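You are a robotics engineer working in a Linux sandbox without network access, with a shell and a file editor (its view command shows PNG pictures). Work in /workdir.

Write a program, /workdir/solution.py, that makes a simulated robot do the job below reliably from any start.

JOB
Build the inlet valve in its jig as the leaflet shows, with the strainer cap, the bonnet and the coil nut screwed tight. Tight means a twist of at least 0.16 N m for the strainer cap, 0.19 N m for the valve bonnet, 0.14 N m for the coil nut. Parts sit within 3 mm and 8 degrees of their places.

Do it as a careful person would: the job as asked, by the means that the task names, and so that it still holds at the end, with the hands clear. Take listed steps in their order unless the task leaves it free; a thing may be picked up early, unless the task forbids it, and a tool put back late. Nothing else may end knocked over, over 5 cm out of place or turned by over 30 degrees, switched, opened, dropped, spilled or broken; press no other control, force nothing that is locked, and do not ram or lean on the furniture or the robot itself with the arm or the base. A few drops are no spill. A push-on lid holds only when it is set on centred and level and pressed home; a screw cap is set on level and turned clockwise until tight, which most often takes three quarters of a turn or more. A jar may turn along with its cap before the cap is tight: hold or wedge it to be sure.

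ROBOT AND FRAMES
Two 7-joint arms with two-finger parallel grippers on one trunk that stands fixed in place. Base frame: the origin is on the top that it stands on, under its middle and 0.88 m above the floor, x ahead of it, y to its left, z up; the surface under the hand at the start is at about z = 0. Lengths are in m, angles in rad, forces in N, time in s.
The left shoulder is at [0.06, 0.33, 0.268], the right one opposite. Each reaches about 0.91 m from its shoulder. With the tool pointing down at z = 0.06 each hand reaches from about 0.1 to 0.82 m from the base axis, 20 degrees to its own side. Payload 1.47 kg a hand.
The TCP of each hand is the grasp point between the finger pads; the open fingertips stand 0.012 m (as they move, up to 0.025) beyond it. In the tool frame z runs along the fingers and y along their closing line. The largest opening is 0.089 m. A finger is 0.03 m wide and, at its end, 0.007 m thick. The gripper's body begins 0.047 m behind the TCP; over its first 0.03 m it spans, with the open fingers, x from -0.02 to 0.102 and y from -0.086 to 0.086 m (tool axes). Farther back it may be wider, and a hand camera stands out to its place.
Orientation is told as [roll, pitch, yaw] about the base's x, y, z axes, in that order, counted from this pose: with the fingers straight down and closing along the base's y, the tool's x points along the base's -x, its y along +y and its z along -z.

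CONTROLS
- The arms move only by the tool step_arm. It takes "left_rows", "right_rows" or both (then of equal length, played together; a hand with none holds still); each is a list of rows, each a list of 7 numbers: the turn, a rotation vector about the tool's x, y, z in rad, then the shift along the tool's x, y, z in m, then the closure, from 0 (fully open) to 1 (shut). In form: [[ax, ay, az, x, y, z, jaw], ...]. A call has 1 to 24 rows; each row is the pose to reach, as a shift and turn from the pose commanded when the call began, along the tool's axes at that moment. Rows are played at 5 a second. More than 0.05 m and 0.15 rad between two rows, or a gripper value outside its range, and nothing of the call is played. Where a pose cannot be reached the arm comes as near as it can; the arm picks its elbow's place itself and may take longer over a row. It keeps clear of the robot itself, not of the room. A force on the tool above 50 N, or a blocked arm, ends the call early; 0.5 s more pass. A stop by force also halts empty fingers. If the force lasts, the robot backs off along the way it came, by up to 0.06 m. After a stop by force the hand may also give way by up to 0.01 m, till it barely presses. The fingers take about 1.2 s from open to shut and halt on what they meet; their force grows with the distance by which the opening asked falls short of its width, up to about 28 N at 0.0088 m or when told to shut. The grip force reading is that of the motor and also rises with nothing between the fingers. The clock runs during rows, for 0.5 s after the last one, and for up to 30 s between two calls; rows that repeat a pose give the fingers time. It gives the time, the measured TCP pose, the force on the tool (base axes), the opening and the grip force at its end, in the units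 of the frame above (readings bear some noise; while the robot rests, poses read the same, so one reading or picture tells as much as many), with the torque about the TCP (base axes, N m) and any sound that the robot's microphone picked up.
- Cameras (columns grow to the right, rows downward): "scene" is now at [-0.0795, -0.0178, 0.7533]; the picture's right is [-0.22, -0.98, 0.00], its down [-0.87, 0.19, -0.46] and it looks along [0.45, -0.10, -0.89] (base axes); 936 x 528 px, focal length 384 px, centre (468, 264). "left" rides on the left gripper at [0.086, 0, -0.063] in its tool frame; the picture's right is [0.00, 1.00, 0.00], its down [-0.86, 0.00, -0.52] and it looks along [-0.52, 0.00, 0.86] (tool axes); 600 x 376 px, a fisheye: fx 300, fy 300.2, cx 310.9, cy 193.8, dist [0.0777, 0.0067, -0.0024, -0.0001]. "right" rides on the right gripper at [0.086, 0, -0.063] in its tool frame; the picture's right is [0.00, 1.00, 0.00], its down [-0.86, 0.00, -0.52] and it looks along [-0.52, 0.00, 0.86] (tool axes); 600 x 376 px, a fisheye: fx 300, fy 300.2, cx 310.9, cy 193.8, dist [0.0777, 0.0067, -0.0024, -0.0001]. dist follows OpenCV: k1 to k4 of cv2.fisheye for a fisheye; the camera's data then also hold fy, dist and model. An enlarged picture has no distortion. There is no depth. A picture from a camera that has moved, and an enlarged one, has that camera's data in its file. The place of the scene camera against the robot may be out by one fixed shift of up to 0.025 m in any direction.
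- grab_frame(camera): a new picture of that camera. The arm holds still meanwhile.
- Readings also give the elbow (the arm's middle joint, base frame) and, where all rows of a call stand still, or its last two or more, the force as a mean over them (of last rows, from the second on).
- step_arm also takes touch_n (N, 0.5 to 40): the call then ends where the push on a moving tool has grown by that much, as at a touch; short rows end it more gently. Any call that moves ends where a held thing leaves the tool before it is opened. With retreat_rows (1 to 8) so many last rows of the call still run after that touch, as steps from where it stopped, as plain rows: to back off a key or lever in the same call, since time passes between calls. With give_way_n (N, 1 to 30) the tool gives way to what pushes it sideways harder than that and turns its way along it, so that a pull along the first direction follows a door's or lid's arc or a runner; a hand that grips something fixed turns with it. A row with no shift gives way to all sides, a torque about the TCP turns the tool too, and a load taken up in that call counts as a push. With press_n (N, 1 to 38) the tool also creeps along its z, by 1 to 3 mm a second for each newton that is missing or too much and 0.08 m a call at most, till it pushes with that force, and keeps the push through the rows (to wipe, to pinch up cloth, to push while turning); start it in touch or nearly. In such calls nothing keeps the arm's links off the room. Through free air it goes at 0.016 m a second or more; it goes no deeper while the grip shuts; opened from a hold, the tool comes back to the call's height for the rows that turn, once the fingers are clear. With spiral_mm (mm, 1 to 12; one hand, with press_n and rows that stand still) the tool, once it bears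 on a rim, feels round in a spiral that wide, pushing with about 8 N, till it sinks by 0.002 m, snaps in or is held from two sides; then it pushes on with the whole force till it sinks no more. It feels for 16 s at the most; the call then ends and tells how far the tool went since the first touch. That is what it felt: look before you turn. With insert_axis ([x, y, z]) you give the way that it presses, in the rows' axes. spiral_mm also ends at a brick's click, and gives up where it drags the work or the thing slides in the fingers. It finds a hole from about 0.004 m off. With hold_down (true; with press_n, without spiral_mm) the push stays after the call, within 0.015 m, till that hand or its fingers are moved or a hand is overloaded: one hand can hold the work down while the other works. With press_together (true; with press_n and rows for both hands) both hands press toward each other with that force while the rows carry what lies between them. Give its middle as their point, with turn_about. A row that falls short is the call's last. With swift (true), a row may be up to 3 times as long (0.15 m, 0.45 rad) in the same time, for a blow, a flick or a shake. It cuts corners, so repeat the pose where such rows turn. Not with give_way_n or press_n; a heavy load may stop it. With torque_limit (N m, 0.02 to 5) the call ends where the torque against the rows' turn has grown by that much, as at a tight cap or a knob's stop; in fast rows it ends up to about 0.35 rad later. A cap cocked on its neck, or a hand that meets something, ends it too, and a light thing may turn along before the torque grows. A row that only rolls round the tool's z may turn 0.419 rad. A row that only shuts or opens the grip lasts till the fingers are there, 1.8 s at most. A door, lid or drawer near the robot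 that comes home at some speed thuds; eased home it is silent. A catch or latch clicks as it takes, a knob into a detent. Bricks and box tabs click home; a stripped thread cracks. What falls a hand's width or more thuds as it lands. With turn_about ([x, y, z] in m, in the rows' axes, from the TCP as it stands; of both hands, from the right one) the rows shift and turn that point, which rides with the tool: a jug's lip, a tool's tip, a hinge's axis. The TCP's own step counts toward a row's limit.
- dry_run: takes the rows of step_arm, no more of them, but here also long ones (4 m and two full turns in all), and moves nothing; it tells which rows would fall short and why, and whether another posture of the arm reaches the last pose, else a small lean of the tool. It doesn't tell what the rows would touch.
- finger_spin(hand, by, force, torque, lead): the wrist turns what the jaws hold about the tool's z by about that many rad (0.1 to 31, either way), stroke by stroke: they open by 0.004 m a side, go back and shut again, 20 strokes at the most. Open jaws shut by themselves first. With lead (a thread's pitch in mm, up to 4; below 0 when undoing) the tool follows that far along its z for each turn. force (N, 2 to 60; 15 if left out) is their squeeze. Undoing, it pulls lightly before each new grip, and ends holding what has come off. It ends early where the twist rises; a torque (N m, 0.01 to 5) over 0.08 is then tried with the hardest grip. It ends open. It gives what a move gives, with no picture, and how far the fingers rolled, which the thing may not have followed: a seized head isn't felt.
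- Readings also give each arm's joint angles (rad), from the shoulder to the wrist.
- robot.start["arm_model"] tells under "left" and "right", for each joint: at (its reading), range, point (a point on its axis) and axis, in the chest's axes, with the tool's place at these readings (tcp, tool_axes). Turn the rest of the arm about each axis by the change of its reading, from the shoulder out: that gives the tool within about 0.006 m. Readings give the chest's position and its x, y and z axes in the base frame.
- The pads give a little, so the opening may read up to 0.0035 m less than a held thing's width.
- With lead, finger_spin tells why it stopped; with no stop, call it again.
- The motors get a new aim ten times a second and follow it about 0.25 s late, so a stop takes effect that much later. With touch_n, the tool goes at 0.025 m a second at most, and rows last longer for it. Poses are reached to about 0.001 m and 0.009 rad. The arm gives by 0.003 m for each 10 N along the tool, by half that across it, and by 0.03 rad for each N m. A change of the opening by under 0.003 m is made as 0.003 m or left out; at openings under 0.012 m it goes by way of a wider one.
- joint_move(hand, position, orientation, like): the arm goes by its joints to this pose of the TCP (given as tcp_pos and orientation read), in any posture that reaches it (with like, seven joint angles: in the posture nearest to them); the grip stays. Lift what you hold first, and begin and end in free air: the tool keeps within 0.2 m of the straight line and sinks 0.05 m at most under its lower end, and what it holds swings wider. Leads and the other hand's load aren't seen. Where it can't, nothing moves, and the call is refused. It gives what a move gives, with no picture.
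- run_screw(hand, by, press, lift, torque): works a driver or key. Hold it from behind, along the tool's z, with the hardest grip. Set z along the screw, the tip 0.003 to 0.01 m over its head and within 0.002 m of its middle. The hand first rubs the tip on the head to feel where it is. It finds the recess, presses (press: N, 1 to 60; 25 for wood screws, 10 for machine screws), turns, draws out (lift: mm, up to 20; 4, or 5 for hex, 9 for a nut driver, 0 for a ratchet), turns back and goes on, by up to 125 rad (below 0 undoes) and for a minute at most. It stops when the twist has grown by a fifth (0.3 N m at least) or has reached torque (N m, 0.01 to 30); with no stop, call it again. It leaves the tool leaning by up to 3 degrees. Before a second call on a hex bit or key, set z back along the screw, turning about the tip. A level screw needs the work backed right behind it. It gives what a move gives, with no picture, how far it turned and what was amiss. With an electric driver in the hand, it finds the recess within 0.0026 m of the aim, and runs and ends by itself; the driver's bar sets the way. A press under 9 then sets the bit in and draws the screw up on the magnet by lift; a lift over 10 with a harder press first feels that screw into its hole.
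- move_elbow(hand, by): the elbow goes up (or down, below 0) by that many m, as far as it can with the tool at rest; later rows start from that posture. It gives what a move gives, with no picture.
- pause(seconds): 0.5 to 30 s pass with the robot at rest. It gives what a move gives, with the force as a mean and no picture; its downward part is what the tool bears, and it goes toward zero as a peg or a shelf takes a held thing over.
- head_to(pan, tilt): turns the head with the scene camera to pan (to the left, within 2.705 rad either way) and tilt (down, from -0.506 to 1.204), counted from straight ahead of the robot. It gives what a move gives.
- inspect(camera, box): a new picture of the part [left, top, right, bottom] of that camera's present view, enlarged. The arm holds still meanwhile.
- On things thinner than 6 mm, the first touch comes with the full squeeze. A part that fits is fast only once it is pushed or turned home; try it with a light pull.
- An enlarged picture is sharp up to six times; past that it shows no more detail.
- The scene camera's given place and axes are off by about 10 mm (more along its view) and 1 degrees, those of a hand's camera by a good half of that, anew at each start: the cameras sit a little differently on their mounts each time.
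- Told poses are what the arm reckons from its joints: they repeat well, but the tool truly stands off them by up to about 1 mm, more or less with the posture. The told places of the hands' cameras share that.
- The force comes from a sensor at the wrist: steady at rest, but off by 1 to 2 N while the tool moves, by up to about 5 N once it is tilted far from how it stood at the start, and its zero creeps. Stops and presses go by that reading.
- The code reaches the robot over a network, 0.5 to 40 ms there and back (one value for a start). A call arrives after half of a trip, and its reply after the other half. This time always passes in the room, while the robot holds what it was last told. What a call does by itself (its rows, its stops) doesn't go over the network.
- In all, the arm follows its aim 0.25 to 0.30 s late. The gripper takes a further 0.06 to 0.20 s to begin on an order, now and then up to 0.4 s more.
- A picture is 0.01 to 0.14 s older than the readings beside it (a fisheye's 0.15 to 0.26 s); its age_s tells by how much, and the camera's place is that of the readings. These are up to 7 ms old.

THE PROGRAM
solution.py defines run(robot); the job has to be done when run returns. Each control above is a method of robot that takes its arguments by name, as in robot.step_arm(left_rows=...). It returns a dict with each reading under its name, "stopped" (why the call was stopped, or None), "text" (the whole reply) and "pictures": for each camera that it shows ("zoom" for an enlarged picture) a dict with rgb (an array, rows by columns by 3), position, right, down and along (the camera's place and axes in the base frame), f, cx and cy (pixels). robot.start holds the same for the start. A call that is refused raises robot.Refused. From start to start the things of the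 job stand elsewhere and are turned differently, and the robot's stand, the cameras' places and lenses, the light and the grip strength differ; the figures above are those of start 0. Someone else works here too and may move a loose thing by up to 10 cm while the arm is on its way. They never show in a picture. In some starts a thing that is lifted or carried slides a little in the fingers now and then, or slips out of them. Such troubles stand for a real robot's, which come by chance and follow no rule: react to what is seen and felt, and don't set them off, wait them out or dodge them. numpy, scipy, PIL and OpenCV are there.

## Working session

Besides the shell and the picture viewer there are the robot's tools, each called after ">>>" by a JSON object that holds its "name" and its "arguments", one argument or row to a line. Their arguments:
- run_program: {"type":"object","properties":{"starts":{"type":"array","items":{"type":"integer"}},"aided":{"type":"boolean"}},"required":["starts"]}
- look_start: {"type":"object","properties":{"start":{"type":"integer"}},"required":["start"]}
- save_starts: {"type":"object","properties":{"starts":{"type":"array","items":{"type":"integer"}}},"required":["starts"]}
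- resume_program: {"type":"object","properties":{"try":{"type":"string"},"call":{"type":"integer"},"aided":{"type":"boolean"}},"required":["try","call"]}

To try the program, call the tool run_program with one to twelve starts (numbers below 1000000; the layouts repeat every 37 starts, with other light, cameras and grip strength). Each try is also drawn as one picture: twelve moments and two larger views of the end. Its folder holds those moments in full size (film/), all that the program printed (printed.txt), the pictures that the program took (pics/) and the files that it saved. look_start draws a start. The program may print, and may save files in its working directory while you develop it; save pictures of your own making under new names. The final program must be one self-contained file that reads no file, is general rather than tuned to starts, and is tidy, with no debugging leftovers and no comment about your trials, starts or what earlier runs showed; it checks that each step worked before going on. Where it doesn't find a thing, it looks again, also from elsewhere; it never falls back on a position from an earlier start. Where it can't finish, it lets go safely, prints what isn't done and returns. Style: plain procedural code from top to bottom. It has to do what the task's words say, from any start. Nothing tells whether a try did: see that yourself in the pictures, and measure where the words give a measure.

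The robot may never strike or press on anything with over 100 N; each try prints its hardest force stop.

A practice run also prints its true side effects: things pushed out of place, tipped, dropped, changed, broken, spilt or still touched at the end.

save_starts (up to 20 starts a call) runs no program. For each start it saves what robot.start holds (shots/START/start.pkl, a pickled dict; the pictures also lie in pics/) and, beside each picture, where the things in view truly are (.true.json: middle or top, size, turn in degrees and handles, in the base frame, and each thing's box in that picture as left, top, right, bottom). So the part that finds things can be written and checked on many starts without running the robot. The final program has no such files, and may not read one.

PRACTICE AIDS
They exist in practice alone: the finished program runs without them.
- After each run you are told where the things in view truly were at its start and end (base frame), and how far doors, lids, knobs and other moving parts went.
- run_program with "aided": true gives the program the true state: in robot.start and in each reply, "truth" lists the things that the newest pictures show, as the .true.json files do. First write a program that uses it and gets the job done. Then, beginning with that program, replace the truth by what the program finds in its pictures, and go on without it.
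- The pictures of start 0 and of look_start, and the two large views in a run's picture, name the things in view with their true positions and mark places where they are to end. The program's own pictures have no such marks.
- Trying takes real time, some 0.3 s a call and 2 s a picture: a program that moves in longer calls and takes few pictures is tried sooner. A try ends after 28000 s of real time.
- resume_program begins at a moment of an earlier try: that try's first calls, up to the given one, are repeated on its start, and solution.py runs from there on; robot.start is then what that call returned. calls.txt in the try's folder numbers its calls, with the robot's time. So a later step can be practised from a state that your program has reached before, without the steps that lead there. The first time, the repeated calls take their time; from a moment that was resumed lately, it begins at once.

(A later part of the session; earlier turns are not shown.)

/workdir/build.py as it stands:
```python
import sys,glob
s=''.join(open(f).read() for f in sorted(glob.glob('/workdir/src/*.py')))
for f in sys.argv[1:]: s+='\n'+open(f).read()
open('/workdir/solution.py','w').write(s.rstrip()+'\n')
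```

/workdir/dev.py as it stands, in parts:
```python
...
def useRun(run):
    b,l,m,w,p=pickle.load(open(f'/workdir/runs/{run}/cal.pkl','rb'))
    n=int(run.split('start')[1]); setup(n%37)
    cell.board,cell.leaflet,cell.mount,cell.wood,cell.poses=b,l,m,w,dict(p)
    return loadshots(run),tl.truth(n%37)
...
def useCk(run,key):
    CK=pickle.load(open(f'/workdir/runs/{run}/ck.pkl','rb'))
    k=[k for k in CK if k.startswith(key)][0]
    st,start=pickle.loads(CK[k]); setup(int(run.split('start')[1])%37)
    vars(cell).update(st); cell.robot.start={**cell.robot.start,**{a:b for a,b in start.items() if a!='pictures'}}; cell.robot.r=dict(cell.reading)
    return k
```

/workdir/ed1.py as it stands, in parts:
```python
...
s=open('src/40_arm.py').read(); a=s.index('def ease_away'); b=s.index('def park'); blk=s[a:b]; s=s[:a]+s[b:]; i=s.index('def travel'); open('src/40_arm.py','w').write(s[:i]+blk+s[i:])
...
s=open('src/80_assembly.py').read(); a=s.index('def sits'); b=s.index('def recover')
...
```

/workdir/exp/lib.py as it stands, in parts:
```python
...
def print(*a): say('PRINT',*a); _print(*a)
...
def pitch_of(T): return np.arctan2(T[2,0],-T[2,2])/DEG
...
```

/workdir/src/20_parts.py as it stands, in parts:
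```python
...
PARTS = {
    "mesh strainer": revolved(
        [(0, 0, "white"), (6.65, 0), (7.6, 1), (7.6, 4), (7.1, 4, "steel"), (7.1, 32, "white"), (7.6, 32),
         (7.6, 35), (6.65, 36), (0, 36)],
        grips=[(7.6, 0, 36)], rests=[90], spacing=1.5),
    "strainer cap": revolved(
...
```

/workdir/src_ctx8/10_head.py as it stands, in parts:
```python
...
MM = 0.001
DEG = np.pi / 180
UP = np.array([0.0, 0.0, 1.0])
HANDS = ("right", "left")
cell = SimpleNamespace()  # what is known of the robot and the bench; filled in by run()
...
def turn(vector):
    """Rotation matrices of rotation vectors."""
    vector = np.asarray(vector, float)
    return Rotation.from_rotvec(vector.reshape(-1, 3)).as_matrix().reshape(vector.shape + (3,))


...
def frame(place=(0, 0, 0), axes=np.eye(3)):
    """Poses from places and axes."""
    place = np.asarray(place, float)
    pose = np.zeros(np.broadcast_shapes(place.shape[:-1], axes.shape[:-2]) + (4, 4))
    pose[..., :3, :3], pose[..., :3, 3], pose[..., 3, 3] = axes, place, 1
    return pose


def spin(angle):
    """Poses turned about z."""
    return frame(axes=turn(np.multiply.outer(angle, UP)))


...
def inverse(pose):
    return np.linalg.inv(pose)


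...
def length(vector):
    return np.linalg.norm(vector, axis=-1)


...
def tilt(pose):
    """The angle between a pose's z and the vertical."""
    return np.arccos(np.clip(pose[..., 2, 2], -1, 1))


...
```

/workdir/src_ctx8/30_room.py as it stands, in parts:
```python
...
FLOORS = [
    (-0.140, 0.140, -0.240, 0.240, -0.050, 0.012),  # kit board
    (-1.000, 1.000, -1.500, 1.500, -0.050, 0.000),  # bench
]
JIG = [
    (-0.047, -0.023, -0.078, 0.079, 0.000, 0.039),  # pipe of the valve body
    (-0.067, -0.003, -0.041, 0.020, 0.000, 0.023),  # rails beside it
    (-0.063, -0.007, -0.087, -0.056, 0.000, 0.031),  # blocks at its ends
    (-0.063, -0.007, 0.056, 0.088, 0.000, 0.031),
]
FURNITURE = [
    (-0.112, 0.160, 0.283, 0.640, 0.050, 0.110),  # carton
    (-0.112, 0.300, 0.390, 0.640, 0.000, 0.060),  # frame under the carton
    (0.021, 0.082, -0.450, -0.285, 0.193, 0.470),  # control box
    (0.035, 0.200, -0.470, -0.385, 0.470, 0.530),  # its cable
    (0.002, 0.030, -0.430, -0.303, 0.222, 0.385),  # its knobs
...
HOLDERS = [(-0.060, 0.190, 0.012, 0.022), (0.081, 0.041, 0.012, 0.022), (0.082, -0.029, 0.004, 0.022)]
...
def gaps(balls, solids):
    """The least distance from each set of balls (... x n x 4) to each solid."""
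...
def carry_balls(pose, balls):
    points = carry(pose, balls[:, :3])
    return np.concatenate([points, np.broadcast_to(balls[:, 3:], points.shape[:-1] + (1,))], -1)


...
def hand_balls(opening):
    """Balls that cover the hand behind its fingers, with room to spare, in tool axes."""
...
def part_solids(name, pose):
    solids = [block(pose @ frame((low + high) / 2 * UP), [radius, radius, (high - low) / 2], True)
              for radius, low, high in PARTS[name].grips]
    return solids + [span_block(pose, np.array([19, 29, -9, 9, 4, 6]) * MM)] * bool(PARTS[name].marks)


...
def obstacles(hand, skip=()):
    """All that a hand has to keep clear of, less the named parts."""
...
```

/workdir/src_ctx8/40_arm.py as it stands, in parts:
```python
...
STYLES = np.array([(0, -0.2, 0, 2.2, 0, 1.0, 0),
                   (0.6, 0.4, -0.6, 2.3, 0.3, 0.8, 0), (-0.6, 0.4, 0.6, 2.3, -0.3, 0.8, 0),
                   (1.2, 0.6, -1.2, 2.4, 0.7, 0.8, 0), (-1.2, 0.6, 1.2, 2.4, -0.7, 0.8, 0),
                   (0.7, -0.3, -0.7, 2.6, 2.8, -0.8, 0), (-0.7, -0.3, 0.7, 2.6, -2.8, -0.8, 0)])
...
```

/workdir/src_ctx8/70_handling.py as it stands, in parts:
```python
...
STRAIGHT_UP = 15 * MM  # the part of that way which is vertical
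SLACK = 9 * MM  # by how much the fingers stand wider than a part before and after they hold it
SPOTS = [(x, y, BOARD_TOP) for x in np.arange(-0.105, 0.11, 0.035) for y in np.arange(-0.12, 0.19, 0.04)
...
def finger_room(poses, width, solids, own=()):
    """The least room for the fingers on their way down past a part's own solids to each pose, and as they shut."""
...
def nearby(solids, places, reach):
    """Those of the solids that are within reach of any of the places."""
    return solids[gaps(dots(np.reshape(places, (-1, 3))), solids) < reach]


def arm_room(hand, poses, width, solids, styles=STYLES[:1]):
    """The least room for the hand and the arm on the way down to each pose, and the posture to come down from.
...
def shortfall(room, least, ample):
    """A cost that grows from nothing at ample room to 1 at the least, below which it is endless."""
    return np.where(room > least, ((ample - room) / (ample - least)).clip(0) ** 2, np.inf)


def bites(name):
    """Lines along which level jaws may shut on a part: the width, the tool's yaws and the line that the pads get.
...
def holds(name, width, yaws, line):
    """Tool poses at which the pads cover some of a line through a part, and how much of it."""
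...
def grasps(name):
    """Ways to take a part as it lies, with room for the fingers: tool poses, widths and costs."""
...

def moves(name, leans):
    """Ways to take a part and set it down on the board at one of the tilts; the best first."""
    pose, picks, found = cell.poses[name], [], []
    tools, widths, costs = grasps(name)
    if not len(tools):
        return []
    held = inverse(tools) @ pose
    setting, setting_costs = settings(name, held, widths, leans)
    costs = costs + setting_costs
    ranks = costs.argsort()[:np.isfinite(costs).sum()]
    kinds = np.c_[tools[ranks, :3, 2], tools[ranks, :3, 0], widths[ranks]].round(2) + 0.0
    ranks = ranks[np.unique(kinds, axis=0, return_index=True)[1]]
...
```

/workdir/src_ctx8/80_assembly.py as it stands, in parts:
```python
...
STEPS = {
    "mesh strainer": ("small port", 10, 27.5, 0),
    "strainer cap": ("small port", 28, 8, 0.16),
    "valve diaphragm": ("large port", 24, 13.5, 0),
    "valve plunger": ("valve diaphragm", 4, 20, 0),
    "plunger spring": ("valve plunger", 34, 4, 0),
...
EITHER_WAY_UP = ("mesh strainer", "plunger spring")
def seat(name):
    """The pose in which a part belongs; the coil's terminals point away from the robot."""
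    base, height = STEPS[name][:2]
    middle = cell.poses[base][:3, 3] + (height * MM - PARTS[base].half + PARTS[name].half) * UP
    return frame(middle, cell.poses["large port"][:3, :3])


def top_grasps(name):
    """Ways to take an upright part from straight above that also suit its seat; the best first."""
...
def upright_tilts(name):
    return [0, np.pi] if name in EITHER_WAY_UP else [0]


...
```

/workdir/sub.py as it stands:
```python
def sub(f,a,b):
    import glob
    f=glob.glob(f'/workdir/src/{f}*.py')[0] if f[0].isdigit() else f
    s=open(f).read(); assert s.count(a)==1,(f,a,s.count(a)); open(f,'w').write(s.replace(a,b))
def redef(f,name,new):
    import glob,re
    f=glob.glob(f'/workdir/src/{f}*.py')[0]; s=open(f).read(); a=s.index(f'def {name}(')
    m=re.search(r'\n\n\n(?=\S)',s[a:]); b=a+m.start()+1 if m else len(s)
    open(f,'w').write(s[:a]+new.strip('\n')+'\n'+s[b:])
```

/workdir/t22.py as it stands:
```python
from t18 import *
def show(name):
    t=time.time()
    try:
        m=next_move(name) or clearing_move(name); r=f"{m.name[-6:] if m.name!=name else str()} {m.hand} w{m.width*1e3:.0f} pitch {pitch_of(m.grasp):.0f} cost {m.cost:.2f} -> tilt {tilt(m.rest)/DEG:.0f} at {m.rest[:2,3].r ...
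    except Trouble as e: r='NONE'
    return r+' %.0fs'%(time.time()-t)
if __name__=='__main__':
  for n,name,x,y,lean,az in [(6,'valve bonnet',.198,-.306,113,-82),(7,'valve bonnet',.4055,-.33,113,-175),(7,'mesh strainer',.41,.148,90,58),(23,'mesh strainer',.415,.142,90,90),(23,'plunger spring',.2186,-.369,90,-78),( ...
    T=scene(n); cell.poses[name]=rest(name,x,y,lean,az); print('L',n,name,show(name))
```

View /workdir/pics/a.png

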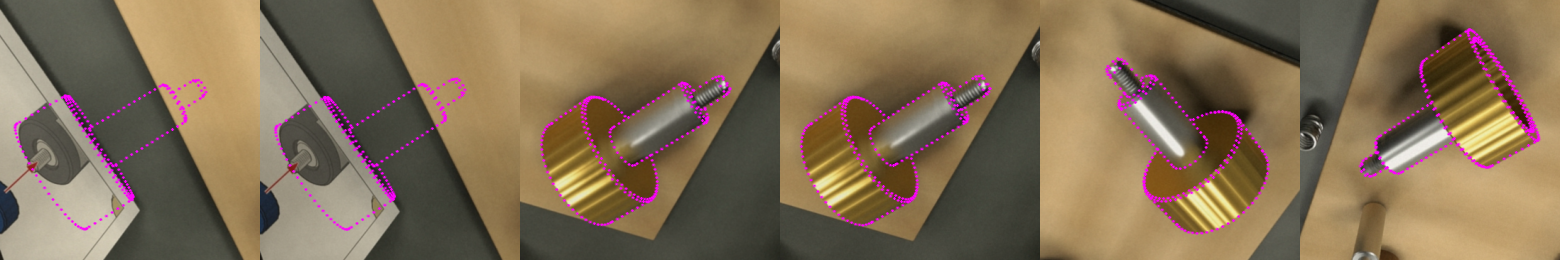

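```bash
cd /workdir; cat > t52.py <<'E'
from t22 import *
S,T=useRun('037_start1144')
print(useCk('037_start1144','valve bonnet'))
ms=[s for s in S if s.tag=='m:valve bonnet']
ims=[cv2.resize(s.rgb[...,::-1],(400,400)) for s in ms[:3]]
cv2.imwrite('pics/a.png',np.hstack(ims))
name='valve bonnet'
P=cell.poses[name]; print(P, cell.board)
tools,widths,costs=grasps(name); print(len(tools),np.unique(widths))
key=np.c_[tools[:,:3,2],tools[:,:3,0],widths].round(2)+0.0; o=costs.argsort(); o=o[np.unique(key[o],axis=0,return_index=True)[1]]
print('solids',len(FLOORS),len(JIG),len(FURNITURE),len(HOLDERS),'leaflet 1, body 5, waiting 5')
for w in np.unique(widths):
  for sgn in (1,-1):
    k=[i for i in o if widths[i]==w and np.sign(tools[i,:3,1]@np.cross(UP,P[:3,2]))==sgn]; k.sort(key=lambda i:pitch_of(tools[i]))
    if not k: continue
    for h in HANDS:
        solids=obstacles(h,[name]); r,st=arm_room(h,tools[k],w,solids,STYLES)
        g=gaps(carry_balls(tools[k],hand_balls(w+SLACK)),solids)
        print(f'w{w*1e3:.0f} s{sgn:+d}',h[0],' '.join(f"{pitch_of(tools[i]):.0f}:{x*1e3:.0f}(#{gg.argmin()} {gg.min()*1e3:.0f})" for i,x,gg in zip(k,r,g)))
E
python3 t52.py
```

```text
valve bonnet@665.0
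[[ 0.7891  0.5384  0.2957  0.1887]
 [ 0.5375 -0.3722 -0.7567 -0.3736]
 [-0.2974  0.756  -0.5831  0.0232]
 [ 0.      0.      0.      1.    ]] [[ 1.      0.0002 -0.      0.3004]
 [-0.0002  1.     -0.     -0.1199]
 [ 0.      0.      1.      0.    ]
 [ 0.      0.      0.      1.    ]]
810 [0.018 0.05 ]
solids 2 4 12 3 leaflet 1, body 5, waiting 5
w18 s+1 r -20:-27(#23 -27) -15:-19(#23 -19) -10:-8(#24 -8) -5:-4(#23 -4) 0:-4(#23 -4) 5:-2(#23 -2) 10:-1(#23 -1) 15:-0(#14 -0) 20:-2(#14 -2) 25:-7(#14 -7) 30:-12(#14 -12) 35:-16(#14 -16) 40:-20(#14 -20) 45:-31(#16 -31)
w18 s+1 l -20:-27(#23 -27) -15:-19(#23 -19) -10:-8(#24 -8) -5:-4(#23 -4) 0:-4(#23 -4) 5:-2(#23 -2) 10:-1(#23 -1) 15:-0(#14 -0) 20:-2(#14 -2) 25:-7(#14 -7) 30:-12(#14 -12) 35:-16(#14 -16) 40:-20(#14 -20) 45:-31(#16 -31)
w18 s-1 r -45:-41(#14 -41) -40:-42(#14 -42) -35:-42(#14 -42) -30:-40(#14 -40) -25:-39(#14 -39) -20:-27(#14 -27) -15:-19(#14 -19) -10:-12(#15 -12) -5:-6(#15 -6) 0:-0(#15 -0) 5:-1000(#23 4) 10:-8(#24 -8) 15:-19(#23 -19) 20:-27(#23 -27)
w18 s-1 l -45:-41(#14 -41) -40:-42(#14 -42) -35:-42(#14 -42) -30:-40(#14 -40) -25:-39(#14 -39) -20:-27(#14 -27) -15:-19(#14 -19) -10:-12(#15 -12) -5:-6(#15 -6) 0:-0(#15 -0) 5:-43(#23 4) 10:-8(#24 -8) 15:-19(#23 -19) 20:-27(#23 -27)
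w50 s+1 r -20:-29(#23 -29) -15:-25(#23 -25) -10:-20(#23 -20) -5:-18(#23 -18) 0:-14(#23 -14) 5:-10(#23 -10) 10:-5(#23 -5) 15:-5(#23 -5) 20:-3(#23 -3) 25:-1(#23 -1) 30:1(#23 1) 35:-1000(#15 2) 40:-5(#15 -5) 45:-15(#15 -15) 50:-23(#15 -23) 55:-33(#16 -33) 60:-44(#16 -44) 65:-50(#16 -50) 70:-58(#16 -58)
w50 s+1 l -20:-29(#23 -29) -15:-25(#23 -25) -10:-20(#23 -20) -5:-18(#23 -18) 0:-14(#23 -14) 5:-10(#23 -10) 10:-5(#23 -5) 15:-5(#23 -5) 20:-3(#23 -3) 25:-1(#23 -1) 30:-1000(#23 1) 35:-1000(#15 2) 40:-5(#15 -5) 45:-15(#15 -15) 50:-23(#15 -23) 55:-33(#16 -33) 60:-44(#16 -44) 65:-50(#16 -50) 70:-58(#16 -58)
w50 s-1 r -45:-32(#14 -32) -40:-32(#14 -32) -35:-31(#14 -31) -30:-32(#15 -32) -25:-33(#15 -33) -20:-22(#15 -22) -15:-14(#15 -14) -10:-6(#23 -6) -5:-10(#23 -10) 0:-15(#23 -15) 5:-15(#23 -15) 10:-20(#23 -20) 15:-26(#23 -26)
w50 s-1 l -45:-32(#14 -32) -40:-32(#14 -32) -35:-31(#14 -31) -30:-32(#15 -32) -25:-33(#15 -33) -20:-22(#15 -22) -15:-14(#15 -14) -10:-6(#23 -6) -5:-10(#23 -10) 0:-15(#23 -15) 5:-15(#23 -15) 10:-20(#23 -20) 15:-26(#23 -26)
```

View /workdir/pics/a.png

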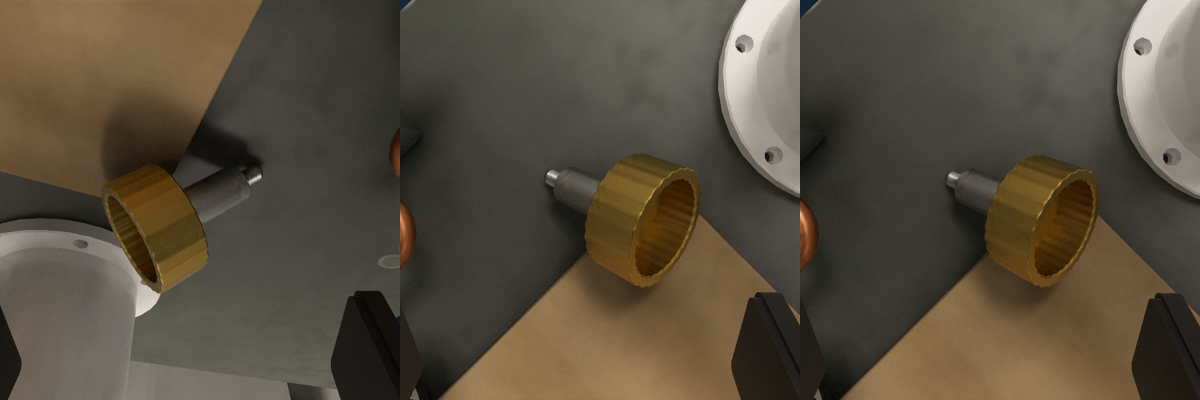

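View /workdir/runs/037_start1144/film/08_566s.png

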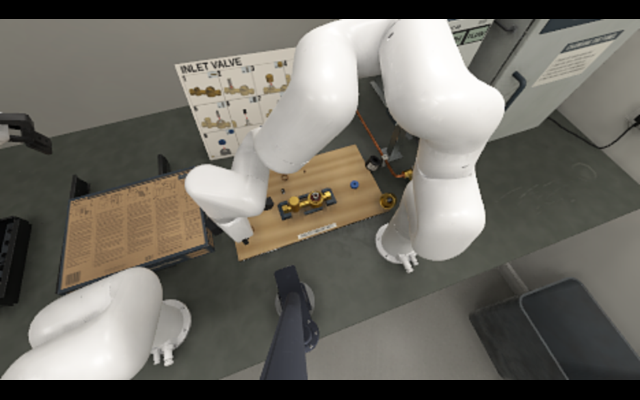

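```bash
cd /workdir; cat > t52.py <<'E'
from t22 import *
S,T=useRun('037_start1144')
print(useCk('037_start1144','valve bonnet'))
name='valve bonnet'
P=cell.poses[name]
near = nearby(obstacles(cell.hand, [name]), P[:3, 3], 0.09)
for roll in (-45,-30,-15,15,30,45):
  for width,yaws,line in bites(name):
    tools,overlap=holds(name,width,yaws,line)
    tools=P@spin(roll*DEG)@inverse(P)@tools
    costs=shortfall(finger_room(tools, width, near, part_solids(name, P)), 0.4 * MM, 3.5 * MM)+ shortfall(overlap, 3 * MM, 14 * MM) + 10 * length((inverse(tools) @ P)[:, :3, 3])
    tools,costs=tools[costs<np.inf],costs[costs<np.inf]
    if not len(tools): continue
    key=np.c_[tools[:,:3,2],tools[:,:3,0]].round(2)+0.0; o=costs.argsort(); o=o[np.unique(key[o],axis=0,return_index=True)[1]]
    for h in HANDS:
        solids=obstacles(h,[name]); r,st=arm_room(h,tools[o],width,solids,STYLES)
        ok=np.flatnonzero(r>0.002)
        if len(ok): print(roll,f'w{width*1e3:.0f}',h,' '.join(f"p{pitch_of(tools[o[i]]):.0f}:{r[i]*1e3:.0f}c{costs[o[i]]:.1f}" for i in ok), st[r.argmax()].round(1))
E
python3 t52.py
```

```text
valve bonnet@665.0
-45 w50 right p30:11c1.9 p25:15c2.0 p20:13c2.0 p-20:10c1.8 p15:9c2.2 p-15:9c1.8 p10:7c1.8 p-10:7c1.9 p5:4c2.1 p-5:11c2.1 p0:2c2.0 [-0.7 -0.4  0.8  2.7  0.1  1.5 -2.4]
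-45 w50 left p25:17c2.0 p20:13c2.0 p-20:10c1.8 p15:9c2.2 p-15:9c1.8 p10:7c1.8 p-10:7c1.9 p5:4c2.1 p-5:11c2.1 p0:2c2.0 [ 0.8  1.1  0.8  0.9  0.1  1.3 -2.8]
-30 w50 right p14:16c1.3 p-14:2c1.2 p9:14c1.3 p-9:3c1.2 p4:11c1.4 p-4:5c1.2 p-1:6c1.2 p1:4c1.2 p-6:2c1.3 [-0.7 -0.8  0.7  2.8  0.3  1.4 -2.6]
-30 w50 left p14:16c1.3 p9:14c1.3 p-9:3c1.2 p4:11c1.4 p-4:5c1.2 p-1:7c1.2 p1:8c1.2 p-6:2c1.3 [ 1.   1.2  0.7  0.6 -0.1  1.5 -2.8]
-30 w18 right p-1:3c1.7 [ 0.7 -0.8 -0.6  2.9 -0.6  1.4 -1.7]
-30 w18 left p-1:5c1.7 [ 0.9  1.   0.7  1.1 -0.2  1.  -2.7]
-15 w18 right p9:15c0.7 p14:7c1.0 [ 0.7 -0.3 -0.5  2.8  2.7 -0.8 -1.5]
-15 w18 left p4:11c0.5 p9:11c0.7 p14:7c1.0 [ 1.   1.   0.6  1.1 -0.4  0.9  0.5]
```

```bash
cd /workdir; nproc; python3 - <<'E'
from sub import *
redef('70','grasps','''
def grasps(name, rolls):
    """Ways to take a part as it lies, with room for the fingers: tool poses, widths and costs.

    The jaws are level, or rolled about the part's axis by the given angles.
    """
    pose, found = cell.poses[name], []
    near = nearby(obstacles(cell.hand, [name]), pose[:3, 3], 0.09)
    for width, yaws, line in bites(name):
        level, overlap = holds(name, width, yaws, line)
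        for roll in rolls:
            tools = pose @ spin(roll) @ inverse(pose) @ level
            costs = shortfall(finger_room(tools, width, near, part_solids(name, pose)), 0.4 * MM, 3.5 * MM) + abs(roll)
            costs = costs + shortfall(overlap, 3 * MM, 14 * MM) + 10 * length((inverse(tools) @ pose)[:, :3, 3])
            found.append((tools, np.full(len(costs), width), costs + 0.3 * np.arccos(-tools[:, 2, 2].clip(-1))))
    tools, widths, costs = (np.concatenate(column) for column in zip(*found))
    return tools[costs < np.inf], widths[costs < np.inf], costs[costs < np.inf]
''')
sub('70','def moves(name, leans):','def moves(name, leans, rolls=(0.0,)):')
sub('70','tools, widths, costs = grasps(name)','tools, widths, costs = grasps(name, rolls)')
sub('70',"SLACK = 9 * MM ","ROLLS = np.arange(-30, 31, 15) * DEG  # of the jaws about a part's axis, where level jaws have little room\nSLACK = 9 * MM ")
redef('80','next_move','''
def onward_moves(name, rolls):
    """Moves that stand a part up, or put it where that is easier, each with its cost up to when the part stands."""
    pose, tried = cell.poses[name], []
    options = [(move.cost, move) for move in moves(name, upright_tilts(name), rolls)[:1]]
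    if not options or options[0][0] > 2.2:
        for move in moves(name, PARTS[name].rests[:1], rolls):
            unlike = all(length((move.rest - rest)[:3].T) @ [0, 0, 1, 4] > 0.65 for rest in tried)
            if unlike and len(tried) < 10 and all(move.cost + 1 < cost for cost, _ in options):
                tried.append(move.rest)
                cell.poses[name] = move.rest
                options += [(move.cost + 0.3 + onward.cost, move) for onward in moves(name, upright_tilts(name))[:1]]
        cell.poses[name] = pose
    return options


def next_move(name):
    """The best move towards standing a part up, or else any that lays it elsewhere; None if there is none."""
    options = onward_moves(name, [0.0])
    if all(cost > 4 for cost, _ in options):
        options += onward_moves(name, ROLLS)
    options = options or [(move.cost, move) for move in moves(name, PARTS[name].rests, ROLLS)]
    return min(options, key=lambda option: option[0])[1] if options else None
''')
E
cat > t53.py <<'E'
from t22 import *
import os
from multiprocessing import Pool
def best(o):
    if not o: return 'NONE'
    c,m=min(o,key=lambda x:x[0])
    return f"{c:.2f} [{m.hand[0]} w{m.width*1e3:.0f} p{pitch_of(m.grasp):.0f} r{np.arcsin(m.grasp[2,1])/DEG:.0f} c{m.cost:.2f} ->{tilt(m.rest)/DEG:.0f}]"
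def job(run):
    out=[]; n=int(run.split('start')[1])%37
    useCk(run,'mesh strainer'); cell.failed=[]
    for name in STEPS:
        if name not in cell.poses: continue
        P=cell.poses[name]
        if name in EITHER_WAY_UP and tilt(P)>100*DEG: P=cell.poses[name]=P@frame(axes=turn([np.pi,0,0]))
        if not(tilt(P)<4*DEG and top_grasps(name)):
            t=time.time(); a=onward_moves(name,[0.]); t1=time.time(); b=onward_moves(name,ROLLS) if all(c>2.5 for c,_ in a) else []
            out.append(f"L{n} {name[-7:]} {P[:2,3].round(2)} t{tilt(P)/DEG:.0f} level {best(a)} {t1-t:.0f}s"+(f" | rolled {best(b)} {time.time()-t1:.0f}s" if b else ''))
        cell.poses[name]=seat(name); cell.fitted.append(name)
    return n,out
runs={}
for d in sorted(glob.glob('runs/0[23]*'),reverse=True):
    run=d[5:]; n=int(run.split('start')[1])%37
    if n in runs or not os.path.exists(d+'/ck.pkl'): continue
    try: useCk(run,'mesh strainer')
    except Exception: continue
    runs[n]=run
with Pool(int(sys.argv[1])) as p:
    for n,o in p.imap(job,[runs[n] for n in sorted(runs)]):
        for l in o: print(l,flush=True)
print(sorted(set(range(37))-set(runs)))
E
OMP_NUM_THREADS=1 OPENBLAS_NUM_THREADS=1 timeout 570 python3 t53.py $(nproc)
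```

```text
2
L0 aphragm [ 0.2  -0.25] t0 level 0.63 [l w18 p0 r-0 c0.63 ->0] 1s
L0 plunger [ 0.46 -0.26] t90 level 2.39 [l w13 p0 r-0 c0.46 ->90] 8s
L0  bonnet [ 0.39 -0.  ] t113 level 1.30 [l w18 p-30 r0 c1.30 ->6] 1s
L0 oil nut [ 0.35 -0.36] t0 level 1.02 [l w28 p-30 r0 c1.02 ->0] 1s
L1  bonnet [ 0.44 -0.27] t126 level 1.86 [r w50 p0 r-0 c0.40 ->113] 11s
L1 id coil [ 0.36 -0.35] t0 level 0.43 [r w42 p-15 r0 c0.43 ->0] 2s
L2  bonnet [ 0.2  -0.34] t113 level 2.00 [l w50 p-5 r0 c0.55 ->113] 11s
L2 id coil [ 0.38 -0.36] t0 level 0.45 [r w42 p-15 r0 c0.45 ->0] 2s
L3  bonnet [ 0.4  -0.19] t113 level 2.00 [r w18 p0 r-0 c0.27 ->113] 12s
L3 oil nut [ 0.15 -0.11] t32 level 0.91 [r w28 p0 r0 c0.91 ->0] 1s
L4 aphragm [ 0.11 -0.17] t113 level 4.71 [r w18 p-10 r0 c4.71 ->32] 8s | rolled 4.71 [r w18 p-10 r0 c4.71 ->32] 9s
L4  bonnet [ 0.1  -0.06] t113 level 1.65 [l w18 p-30 r-0 c1.65 ->6] 1s
L4 oil nut [ 0.2  -0.36] t0 level 1.06 [l w28 p-15 r-0 c1.06 ->0] 1s
L5 plunger [ 0.17 -0.23] t0 level 0.54 [l w13 p-15 r-0 c0.54 ->0] 2s
L5  bonnet [ 0.21 -0.09] t113 level 2.37 [r w50 p-5 r0 c0.80 ->113] 12s
L5 id coil [ 0.35 -0.34] t0 level 0.49 [r w42 p-15 r0 c0.49 ->0] 2s
L6 aphragm [ 0.43 -0.3 ] t0 level 0.58 [r w18 p-15 r0 c0.58 ->0] 1s
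L6  spring [ 0.45 -0.26] t0 level 0.48 [l w12 p-0 r0 c0.48 ->0] 1s
L6  bonnet [ 0.2  -0.31] t113 level 2.97 [l w18 p-5 r-0 c1.50 ->113] 11s | rolled 2.36 [l w18 p-1 r14 c0.89 ->113] 14s
L6 id coil [ 0.16 -0.19] t0 level 0.48 [r w42 p-15 r-0 c0.48 ->0] 2s
L7 trainer [0.41 0.15] t90 level 2.24 [l w15 p55 r0 c2.24 ->0] 1s
L7  bonnet [ 0.41 -0.33] t113 level 2.37 [l w50 p-40 r0 c2.37 ->6] 12s
L7 oil nut [ 0.18 -0.26] t0 level 1.05 [r w28 p-30 r0 c1.05 ->0] 1s
L8 aphragm [ 0.22 -0.26] t0 level 0.62 [l w18 p0 r-0 c0.62 ->0] 1s
L8  bonnet [ 0.17 -0.08] t113 level 1.81 [r w50 p0 r-0 c0.25 ->113] 14s
L8 id coil [ 0.46 -0.19] t22 level 0.32 [r w42 p10 r0 c0.32 ->0] 1s
L8 oil nut [ 0.42 -0.34] t0 level 1.01 [r w28 p-30 r-0 c1.01 ->0] 1s
L9  bonnet [ 0.45 -0.27] t126 level 1.91 [r w50 p5 r-0 c0.36 ->113] 10s
L9 oil nut [ 0.19 -0.35] t0 level 1.08 [r w28 p-30 r-0 c1.08 ->0] 1s
L10  bonnet [ 0.38 -0.27] t113 level 1.80 [r w50 p-0 r0 c0.20 ->113] 12s
L10 id coil [ 0.14 -0.12] t25 level 0.57 [r w42 p5 r0 c0.57 ->0] 1s
L11  bonnet [ 0.18 -0.05] t113 level 1.79 [r w50 p-0 r0 c0.22 ->113] 16s
L12  bonnet [0.41 0.04] t113 level 1.73 [r w18 p-25 r-0 c1.73 ->6] 1s
L12 id coil [ 0.37 -0.35] t0 level 0.50 [l w42 p-15 r-0 c0.50 ->0] 2s
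L13  bonnet [ 0.42 -0.26] t113 level 1.66 [r w50 p0 r-0 c0.20 ->113] 11s
L13 id coil [ 0.19 -0.31] t0 level 0.61 [l w42 p-15 r-0 c0.61 ->0] 2s
L14 aphragm [0.15 0.1 ] t31 level 0.84 [l w18 p-5 r0 c0.84 ->0] 1s
L14  bonnet [0.3  0.08] t113 level 1.86 [l w18 p-30 r-0 c1.86 ->6] 1s
L14 id coil [ 0.17 -0.23] t0 level 0.58 [r w42 p-15 r-0 c0.58 ->0] 2s
L15 ner cap [ 0.16 -0.21] t0 level 0.81 [r w32 p-30 r-0 c0.81 ->0] 2s
L15  spring [ 0.28 -0.37] t0 level 0.89 [l w12 p-15 r0 c0.89 ->0] 1s
L15  bonnet [ 0.48 -0.16] t113 level 1.95 [r w18 p-0 r-0 c0.41 ->113] 11s
L16  spring [ 0.28 -0.42] t0 level 0.97 [r w12 p-15 r-0 c0.97 ->0] 1s
L16  bonnet [ 0.48 -0.16] t113 level 2.12 [r w18 p-30 r0 c2.12 ->6] 1s
L16 id coil [ 0.22 -0.45] t90 level 2.47 [l w42 p20 r-0 c0.89 ->90] 25s
L17 ner cap [ 0.13 -0.14] t90 level 1.51 [r w32 p45 r-0 c1.51 ->10] 1s
L17  bonnet [ 0.41 -0.16] t113 level 1.32 [r w50 p-40 r0 c1.32 ->6] 1s
L17 id coil [ 0.39 -0.31] t0 level 0.37 [r w42 p-15 r0 c0.37 ->0] 2s
L17 oil nut [ 0.31 -0.36] t0 level 0.97 [r w28 p-15 r-0 c0.97 ->0] 1s
L18  bonnet [ 0.44 -0.25] t125 level 1.95 [r w50 p-5 r-0 c0.30 ->113] 12s
L19  bonnet [ 0.43 -0.21] t113 level 1.67 [r w50 p-0 r-0 c0.21 ->113] 11s
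L20 trainer [ 0.13 -0.11] t90 level 3.17 [r w15 p-0 r-0 c1.39 ->90] 13s | rolled 3.17 [r w15 p-0 r-0 c1.39 ->90] 13s
L20 ner cap [0.34 0.09] t90 level 1.90 [r w32 p-20 r0 c0.51 ->90] 19s
L20 aphragm [0.23 0.08] t45 level 1.74 [r w18 p25 r0 c1.74 ->11] 1s
L20 plunger [ 0.14 -0.11] t90 level 2.59 [r w13 p5 r-0 c0.52 ->90] 8s | rolled 2.59 [r w13 p5 r-0 c0.52 ->90] 8s
L20  spring [0.29 0.08] t0 level 0.80 [r w12 p-15 r-0 c0.80 ->0] 1s
L20  bonnet [ 0.2  -0.03] t113 level 1.76 [r w50 p-0 r-0 c0.18 ->113] 12s
L21  bonnet [ 0.42 -0.34] t113 level 2.16 [r w50 p25 r0 c0.69 ->113] 10s
L21 oil nut [ 0.17 -0.34] t0 level 1.65 [r w28 p60 r0 c1.65 ->0] 0s
L22  bonnet [0.3  0.01] t113 level 1.77 [r w50 p0 r0 c0.21 ->113] 11s
L23 trainer [0.41 0.14] t90 level 3.61 [r w15 p35 r-0 c2.02 ->90] 9s | rolled 3.61 [r w15 p35 r-0 c2.02 ->90] 10s
L23 ner cap [ 0.13 -0.1 ] t90 level 1.91 [r w32 p-10 r0 c1.91 ->10] 1s
L23  spring [ 0.22 -0.37] t90 level 3.94 [l w12 p5 r0 c1.56 ->90] 6s | rolled 3.94 [l w12 p5 r0 c1.56 ->90] 7s
L23  bonnet [0.4  0.03] t113 level 1.24 [r w18 p-30 r0 c1.24 ->6] 1s
L24 ner cap [0.18 0.13] t29 level 0.98 [l w32 p-15 r0 c0.98 ->10] 1s
L24 plunger [ 0.19 -0.33] t0 level 0.62 [r w13 p-30 r0 c0.62 ->0] 2s
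L24  bonnet [ 0.33 -0.33] t113 level 1.42 [r w18 p-25 r0 c1.42 ->6] 1s
L24 oil nut [ 0.41 -0.34] t0 level 1.01 [r w28 p-30 r0 c1.01 ->0] 1s
L25 plunger [0.21 0.14] t90 level 3.08 [r w13 p-15 r0 c1.13 ->90] 6s | rolled 3.08 [r w13 p-15 r0 c1.13 ->90] 6s
L25  bonnet [ 0.19 -0.34] t113 level 2.22 [r w50 p-35 r0 c2.22 ->13] 12s
L26 plunger [ 0.14 -0.25] t90 level 4.12 [l w13 p-25 r-0 c2.16 ->90] 7s | rolled 4.12 [l w13 p-25 r-0 c2.16 ->90] 7s
L26  bonnet [0.44 0.08] t126 level 1.87 [r w50 p-0 r-0 c0.33 ->113] 10s
L26 oil nut [ 0.22 -0.34] t0 level 0.83 [l w28 p0 r-0 c0.83 ->0] 1smultiprocessing.pool.RemoteTraceback: 
"""
Traceback (most recent call last):
  File "/workdir/t53.py", line 15, in job
    if not(tilt(P)<4*DEG and top_grasps(name)):
                             ~~~~~~~~~~^^^^^^
  File "/workdir/src/80_assembly.py", line 43, in top_grasps
    room = arm_room(hand, seat(name) @ inverse(pose) @ tools, width, solids)[0]
                          ~~~~^^^^^^
  File "/workdir/src/80_assembly.py", line 26, in seat
    middle = cell.poses[base][:3, 3] + (height * MM - PARTS[base].half + PARTS[name].half) * UP
             ~~~~~~~~~~^^^^^^
KeyError: 'valve bonnet'
"""

The above exception was the direct cause of the following exception:

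Traceback (most recent call last):
  File "/workdir/t53.py", line 28, in <module>
    for n,o in p.imap(job,[runs[n] for n in sorted(runs)]):
               ~~~~~~^^^^^^^^^^^^^^^^^^^^^^^^^^^^^^^^^^^^^
KeyError: 'valve bonnet'
```

```bash
cd /workdir; diff -r src_ctx8 src | head -90; sed -i 's/for n in sorted(runs)\]/for n in sorted(runs) if n>27]/' t53.py; OMP_NUM_THREADS=1 OPENBLAS_NUM_THREADS=1 timeout 570 python3 t53.py 2
```

```text
diff -r src_ctx8/20_parts.py src/20_parts.py
101c101
<         grips=[(25, 0, 22), (9, 22, 58), (4, 58, 71)], rests=[113], spacing=2.5),
---
>         grips=[(25, 0, 22), (9, 22, 58), (4, 58, 71)], rests=[113, 90], spacing=2.5),
diff -r src_ctx8/70_handling.py src/70_handling.py
6a7
> ROLLS = np.arange(-30, 31, 15) * DEG  # of the jaws about a part's axis, where level jaws have little room
105,106c106,110
< def grasps(name):
<     """Ways to take a part as it lies, with room for the fingers: tool poses, widths and costs."""
---
> def grasps(name, rolls):
>     """Ways to take a part as it lies, with room for the fingers: tool poses, widths and costs.
> 
>     The jaws are level, or rolled about the part's axis by the given angles.
>     """
110,113c114,119
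<         tools, overlap = holds(name, width, yaws, line)
<         costs = shortfall(finger_room(tools, width, near, part_solids(name, pose)), 0.4 * MM, 3.5 * MM)
<         costs = costs + shortfall(overlap, 3 * MM, 14 * MM) + 10 * length((inverse(tools) @ pose)[:, :3, 3])
<         found.append((tools, np.full(len(costs), width), costs + 0.3 * np.arccos(-tools[:, 2, 2].clip(-1))))
---
>         level, overlap = holds(name, width, yaws, line)
>         for roll in rolls:
>             tools = pose @ spin(roll) @ inverse(pose) @ level
>             costs = shortfall(finger_room(tools, width, near, part_solids(name, pose)), 0.4 * MM, 3.5 * MM) + abs(roll)
>             costs = costs + shortfall(overlap, 3 * MM, 14 * MM) + 10 * length((inverse(tools) @ pose)[:, :3, 3])
>             found.append((tools, np.full(len(costs), width), costs + 0.3 * np.arccos(-tools[:, 2, 2].clip(-1))))
162c168
< def moves(name, leans):
---
> def moves(name, leans, rolls=(0.0,)):
165c171
<     tools, widths, costs = grasps(name)
---
>     tools, widths, costs = grasps(name, rolls)
diff -r src_ctx8/80_assembly.py src/80_assembly.py
55,58c55,58
< def next_move(name):
<     """The best move that stands a part up, or else one that puts it where that is easier; None if there is none."""
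<     pose, rests, tried = cell.poses[name], PARTS[name].rests, []
<     options = [(move.cost, move) for move in moves(name, upright_tilts(name))[:1]]
---
> def onward_moves(name, rolls):
>     """Moves that stand a part up, or put it where that is easier, each with its cost up to when the part stands."""
>     pose, tried = cell.poses[name], []
>     options = [(move.cost, move) for move in moves(name, upright_tilts(name), rolls)[:1]]
60c60
<         for move in moves(name, rests[:1]):
---
>         for move in moves(name, PARTS[name].rests[:1], rolls):
67c67,75
<     options = options or [(move.cost, move) for move in moves(name, rests)]
---
>     return options
> 
> 
> def next_move(name):
>     """The best move towards standing a part up, or else any that lays it elsewhere; None if there is none."""
>     options = onward_moves(name, [0.0])
>     if all(cost > 4 for cost, _ in options):
>         options += onward_moves(name, ROLLS)
>     options = options or [(move.cost, move) for move in moves(name, PARTS[name].rests, ROLLS)]
L28 aphragm [0.45 0.01] t31 level 0.56 [r w18 p10 r0 c0.56 ->0] 1s
L28 plunger [ 0.46 -0.28] t90 level 2.62 [l w13 p-10 r0 c0.68 ->90] 8s | rolled 2.62 [l w13 p-10 r0 c0.68 ->90] 8s
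L28  bonnet [0.29 0.01] t113 level 1.43 [r w18 p-30 r-0 c1.43 ->6] 1s
L28 id coil [ 0.2 -0.3] t0 level 0.55 [l w42 p-15 r0 c0.55 ->0] 2s
L28 oil nut [ 0.15 -0.11] t47 level 1.04 [r w28 p0 r0 c1.04 ->0] 1s
L29 aphragm [ 0.45 -0.23] t45 level 0.83 [r w18 p20 r0 c0.83 ->0] 1s
L29 plunger [0.47 0.01] t90 level 2.13 [r w13 p-5 r0 c0.39 ->90] 8s
L29  spring [ 0.38 -0.31] t0 level 0.64 [r w12 p15 r-0 c0.64 ->0] 2s
L29  bonnet [ 0.34 -0.11] t113 level 1.27 [r w18 p-30 r-0 c1.27 ->6] 1s
L29 id coil [ 0.44 -0.31] t0 level 0.38 [r w42 p15 r0 c0.38 ->0] 2s
L30  bonnet [ 0.24 -0.27] t113 level 1.82 [l w50 p-0 r-0 c0.36 ->113] 13s
L30 id coil [ 0.41 -0.33] t0 level 0.44 [r w42 p-15 r0 c0.44 ->0] 2s
L30 oil nut [ 0.26 -0.34] t0 level 0.72 [l w28 p-0 r-0 c0.72 ->0] 1s
L31  spring [ 0.25 -0.37] t90 level 3.43 [l w12 p5 r0 c1.05 ->90] 9s | rolled 3.43 [l w12 p5 r0 c1.05 ->90] 10s
L31  bonnet [ 0.2  -0.05] t113 level 1.88 [r w50 p0 r-0 c0.38 ->113] 12s
L31 id coil [ 0.4  -0.32] t0 level 0.39 [r w42 p-15 r0 c0.39 ->0] 2s
L32  bonnet [ 0.2  -0.12] t113 level 1.83 [r w50 p-0 r-0 c0.24 ->113] 13s
L33  bonnet [ 0.4  -0.17] t113 level 2.09 [r w50 p-0 r-0 c0.41 ->113] 12s
L34 aphragm [ 0.42 -0.31] t0 level 0.56 [r w18 p-15 r-0 c0.56 ->0] 2s
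L34  bonnet [ 0.19 -0.37] t126 level NONE 1s | rolled 2.85 [l w18 p4 r12 c1.41 ->113] 14s
L34 id coil [ 0.33 -0.38] t25 level 1.20 [r w42 p-25 r-0 c1.20 ->9] 1s
L35 aphragm [ 0.42 -0.33] t0 level 0.68 [l w18 p15 r0 c0.68 ->0] 2s
L35 plunger [ 0.19 -0.3 ] t0 level 0.54 [l w13 p-15 r0 c0.54 ->0] 3s
L35  spring [ 0.31 -0.39] t90 level NONE 0s
L35  bonnet [ 0.43 -0.17] t96 level 1.07 [r w18 p-20 r-0 c1.07 ->0] 1s
L35 oil nut [ 0.22 -0.34] t0 level 0.85 [l w28 p0 r-0 c0.85 ->0] 1s
[36]
```

```bash
cd /workdir; python3 build.py exp/lib.py; python3 -c "import ast;ast.parse(open('solution.py').read())"; python3 -c "print([(n,n%37) for n in (1174,1181,1183,1151,1168,1172,1154,1152)])"
```

```text
[(1174, 27), (1181, 34), (1183, 36), (1151, 4), (1168, 21), (1172, 25), (1154, 7), (1152, 5)]
```

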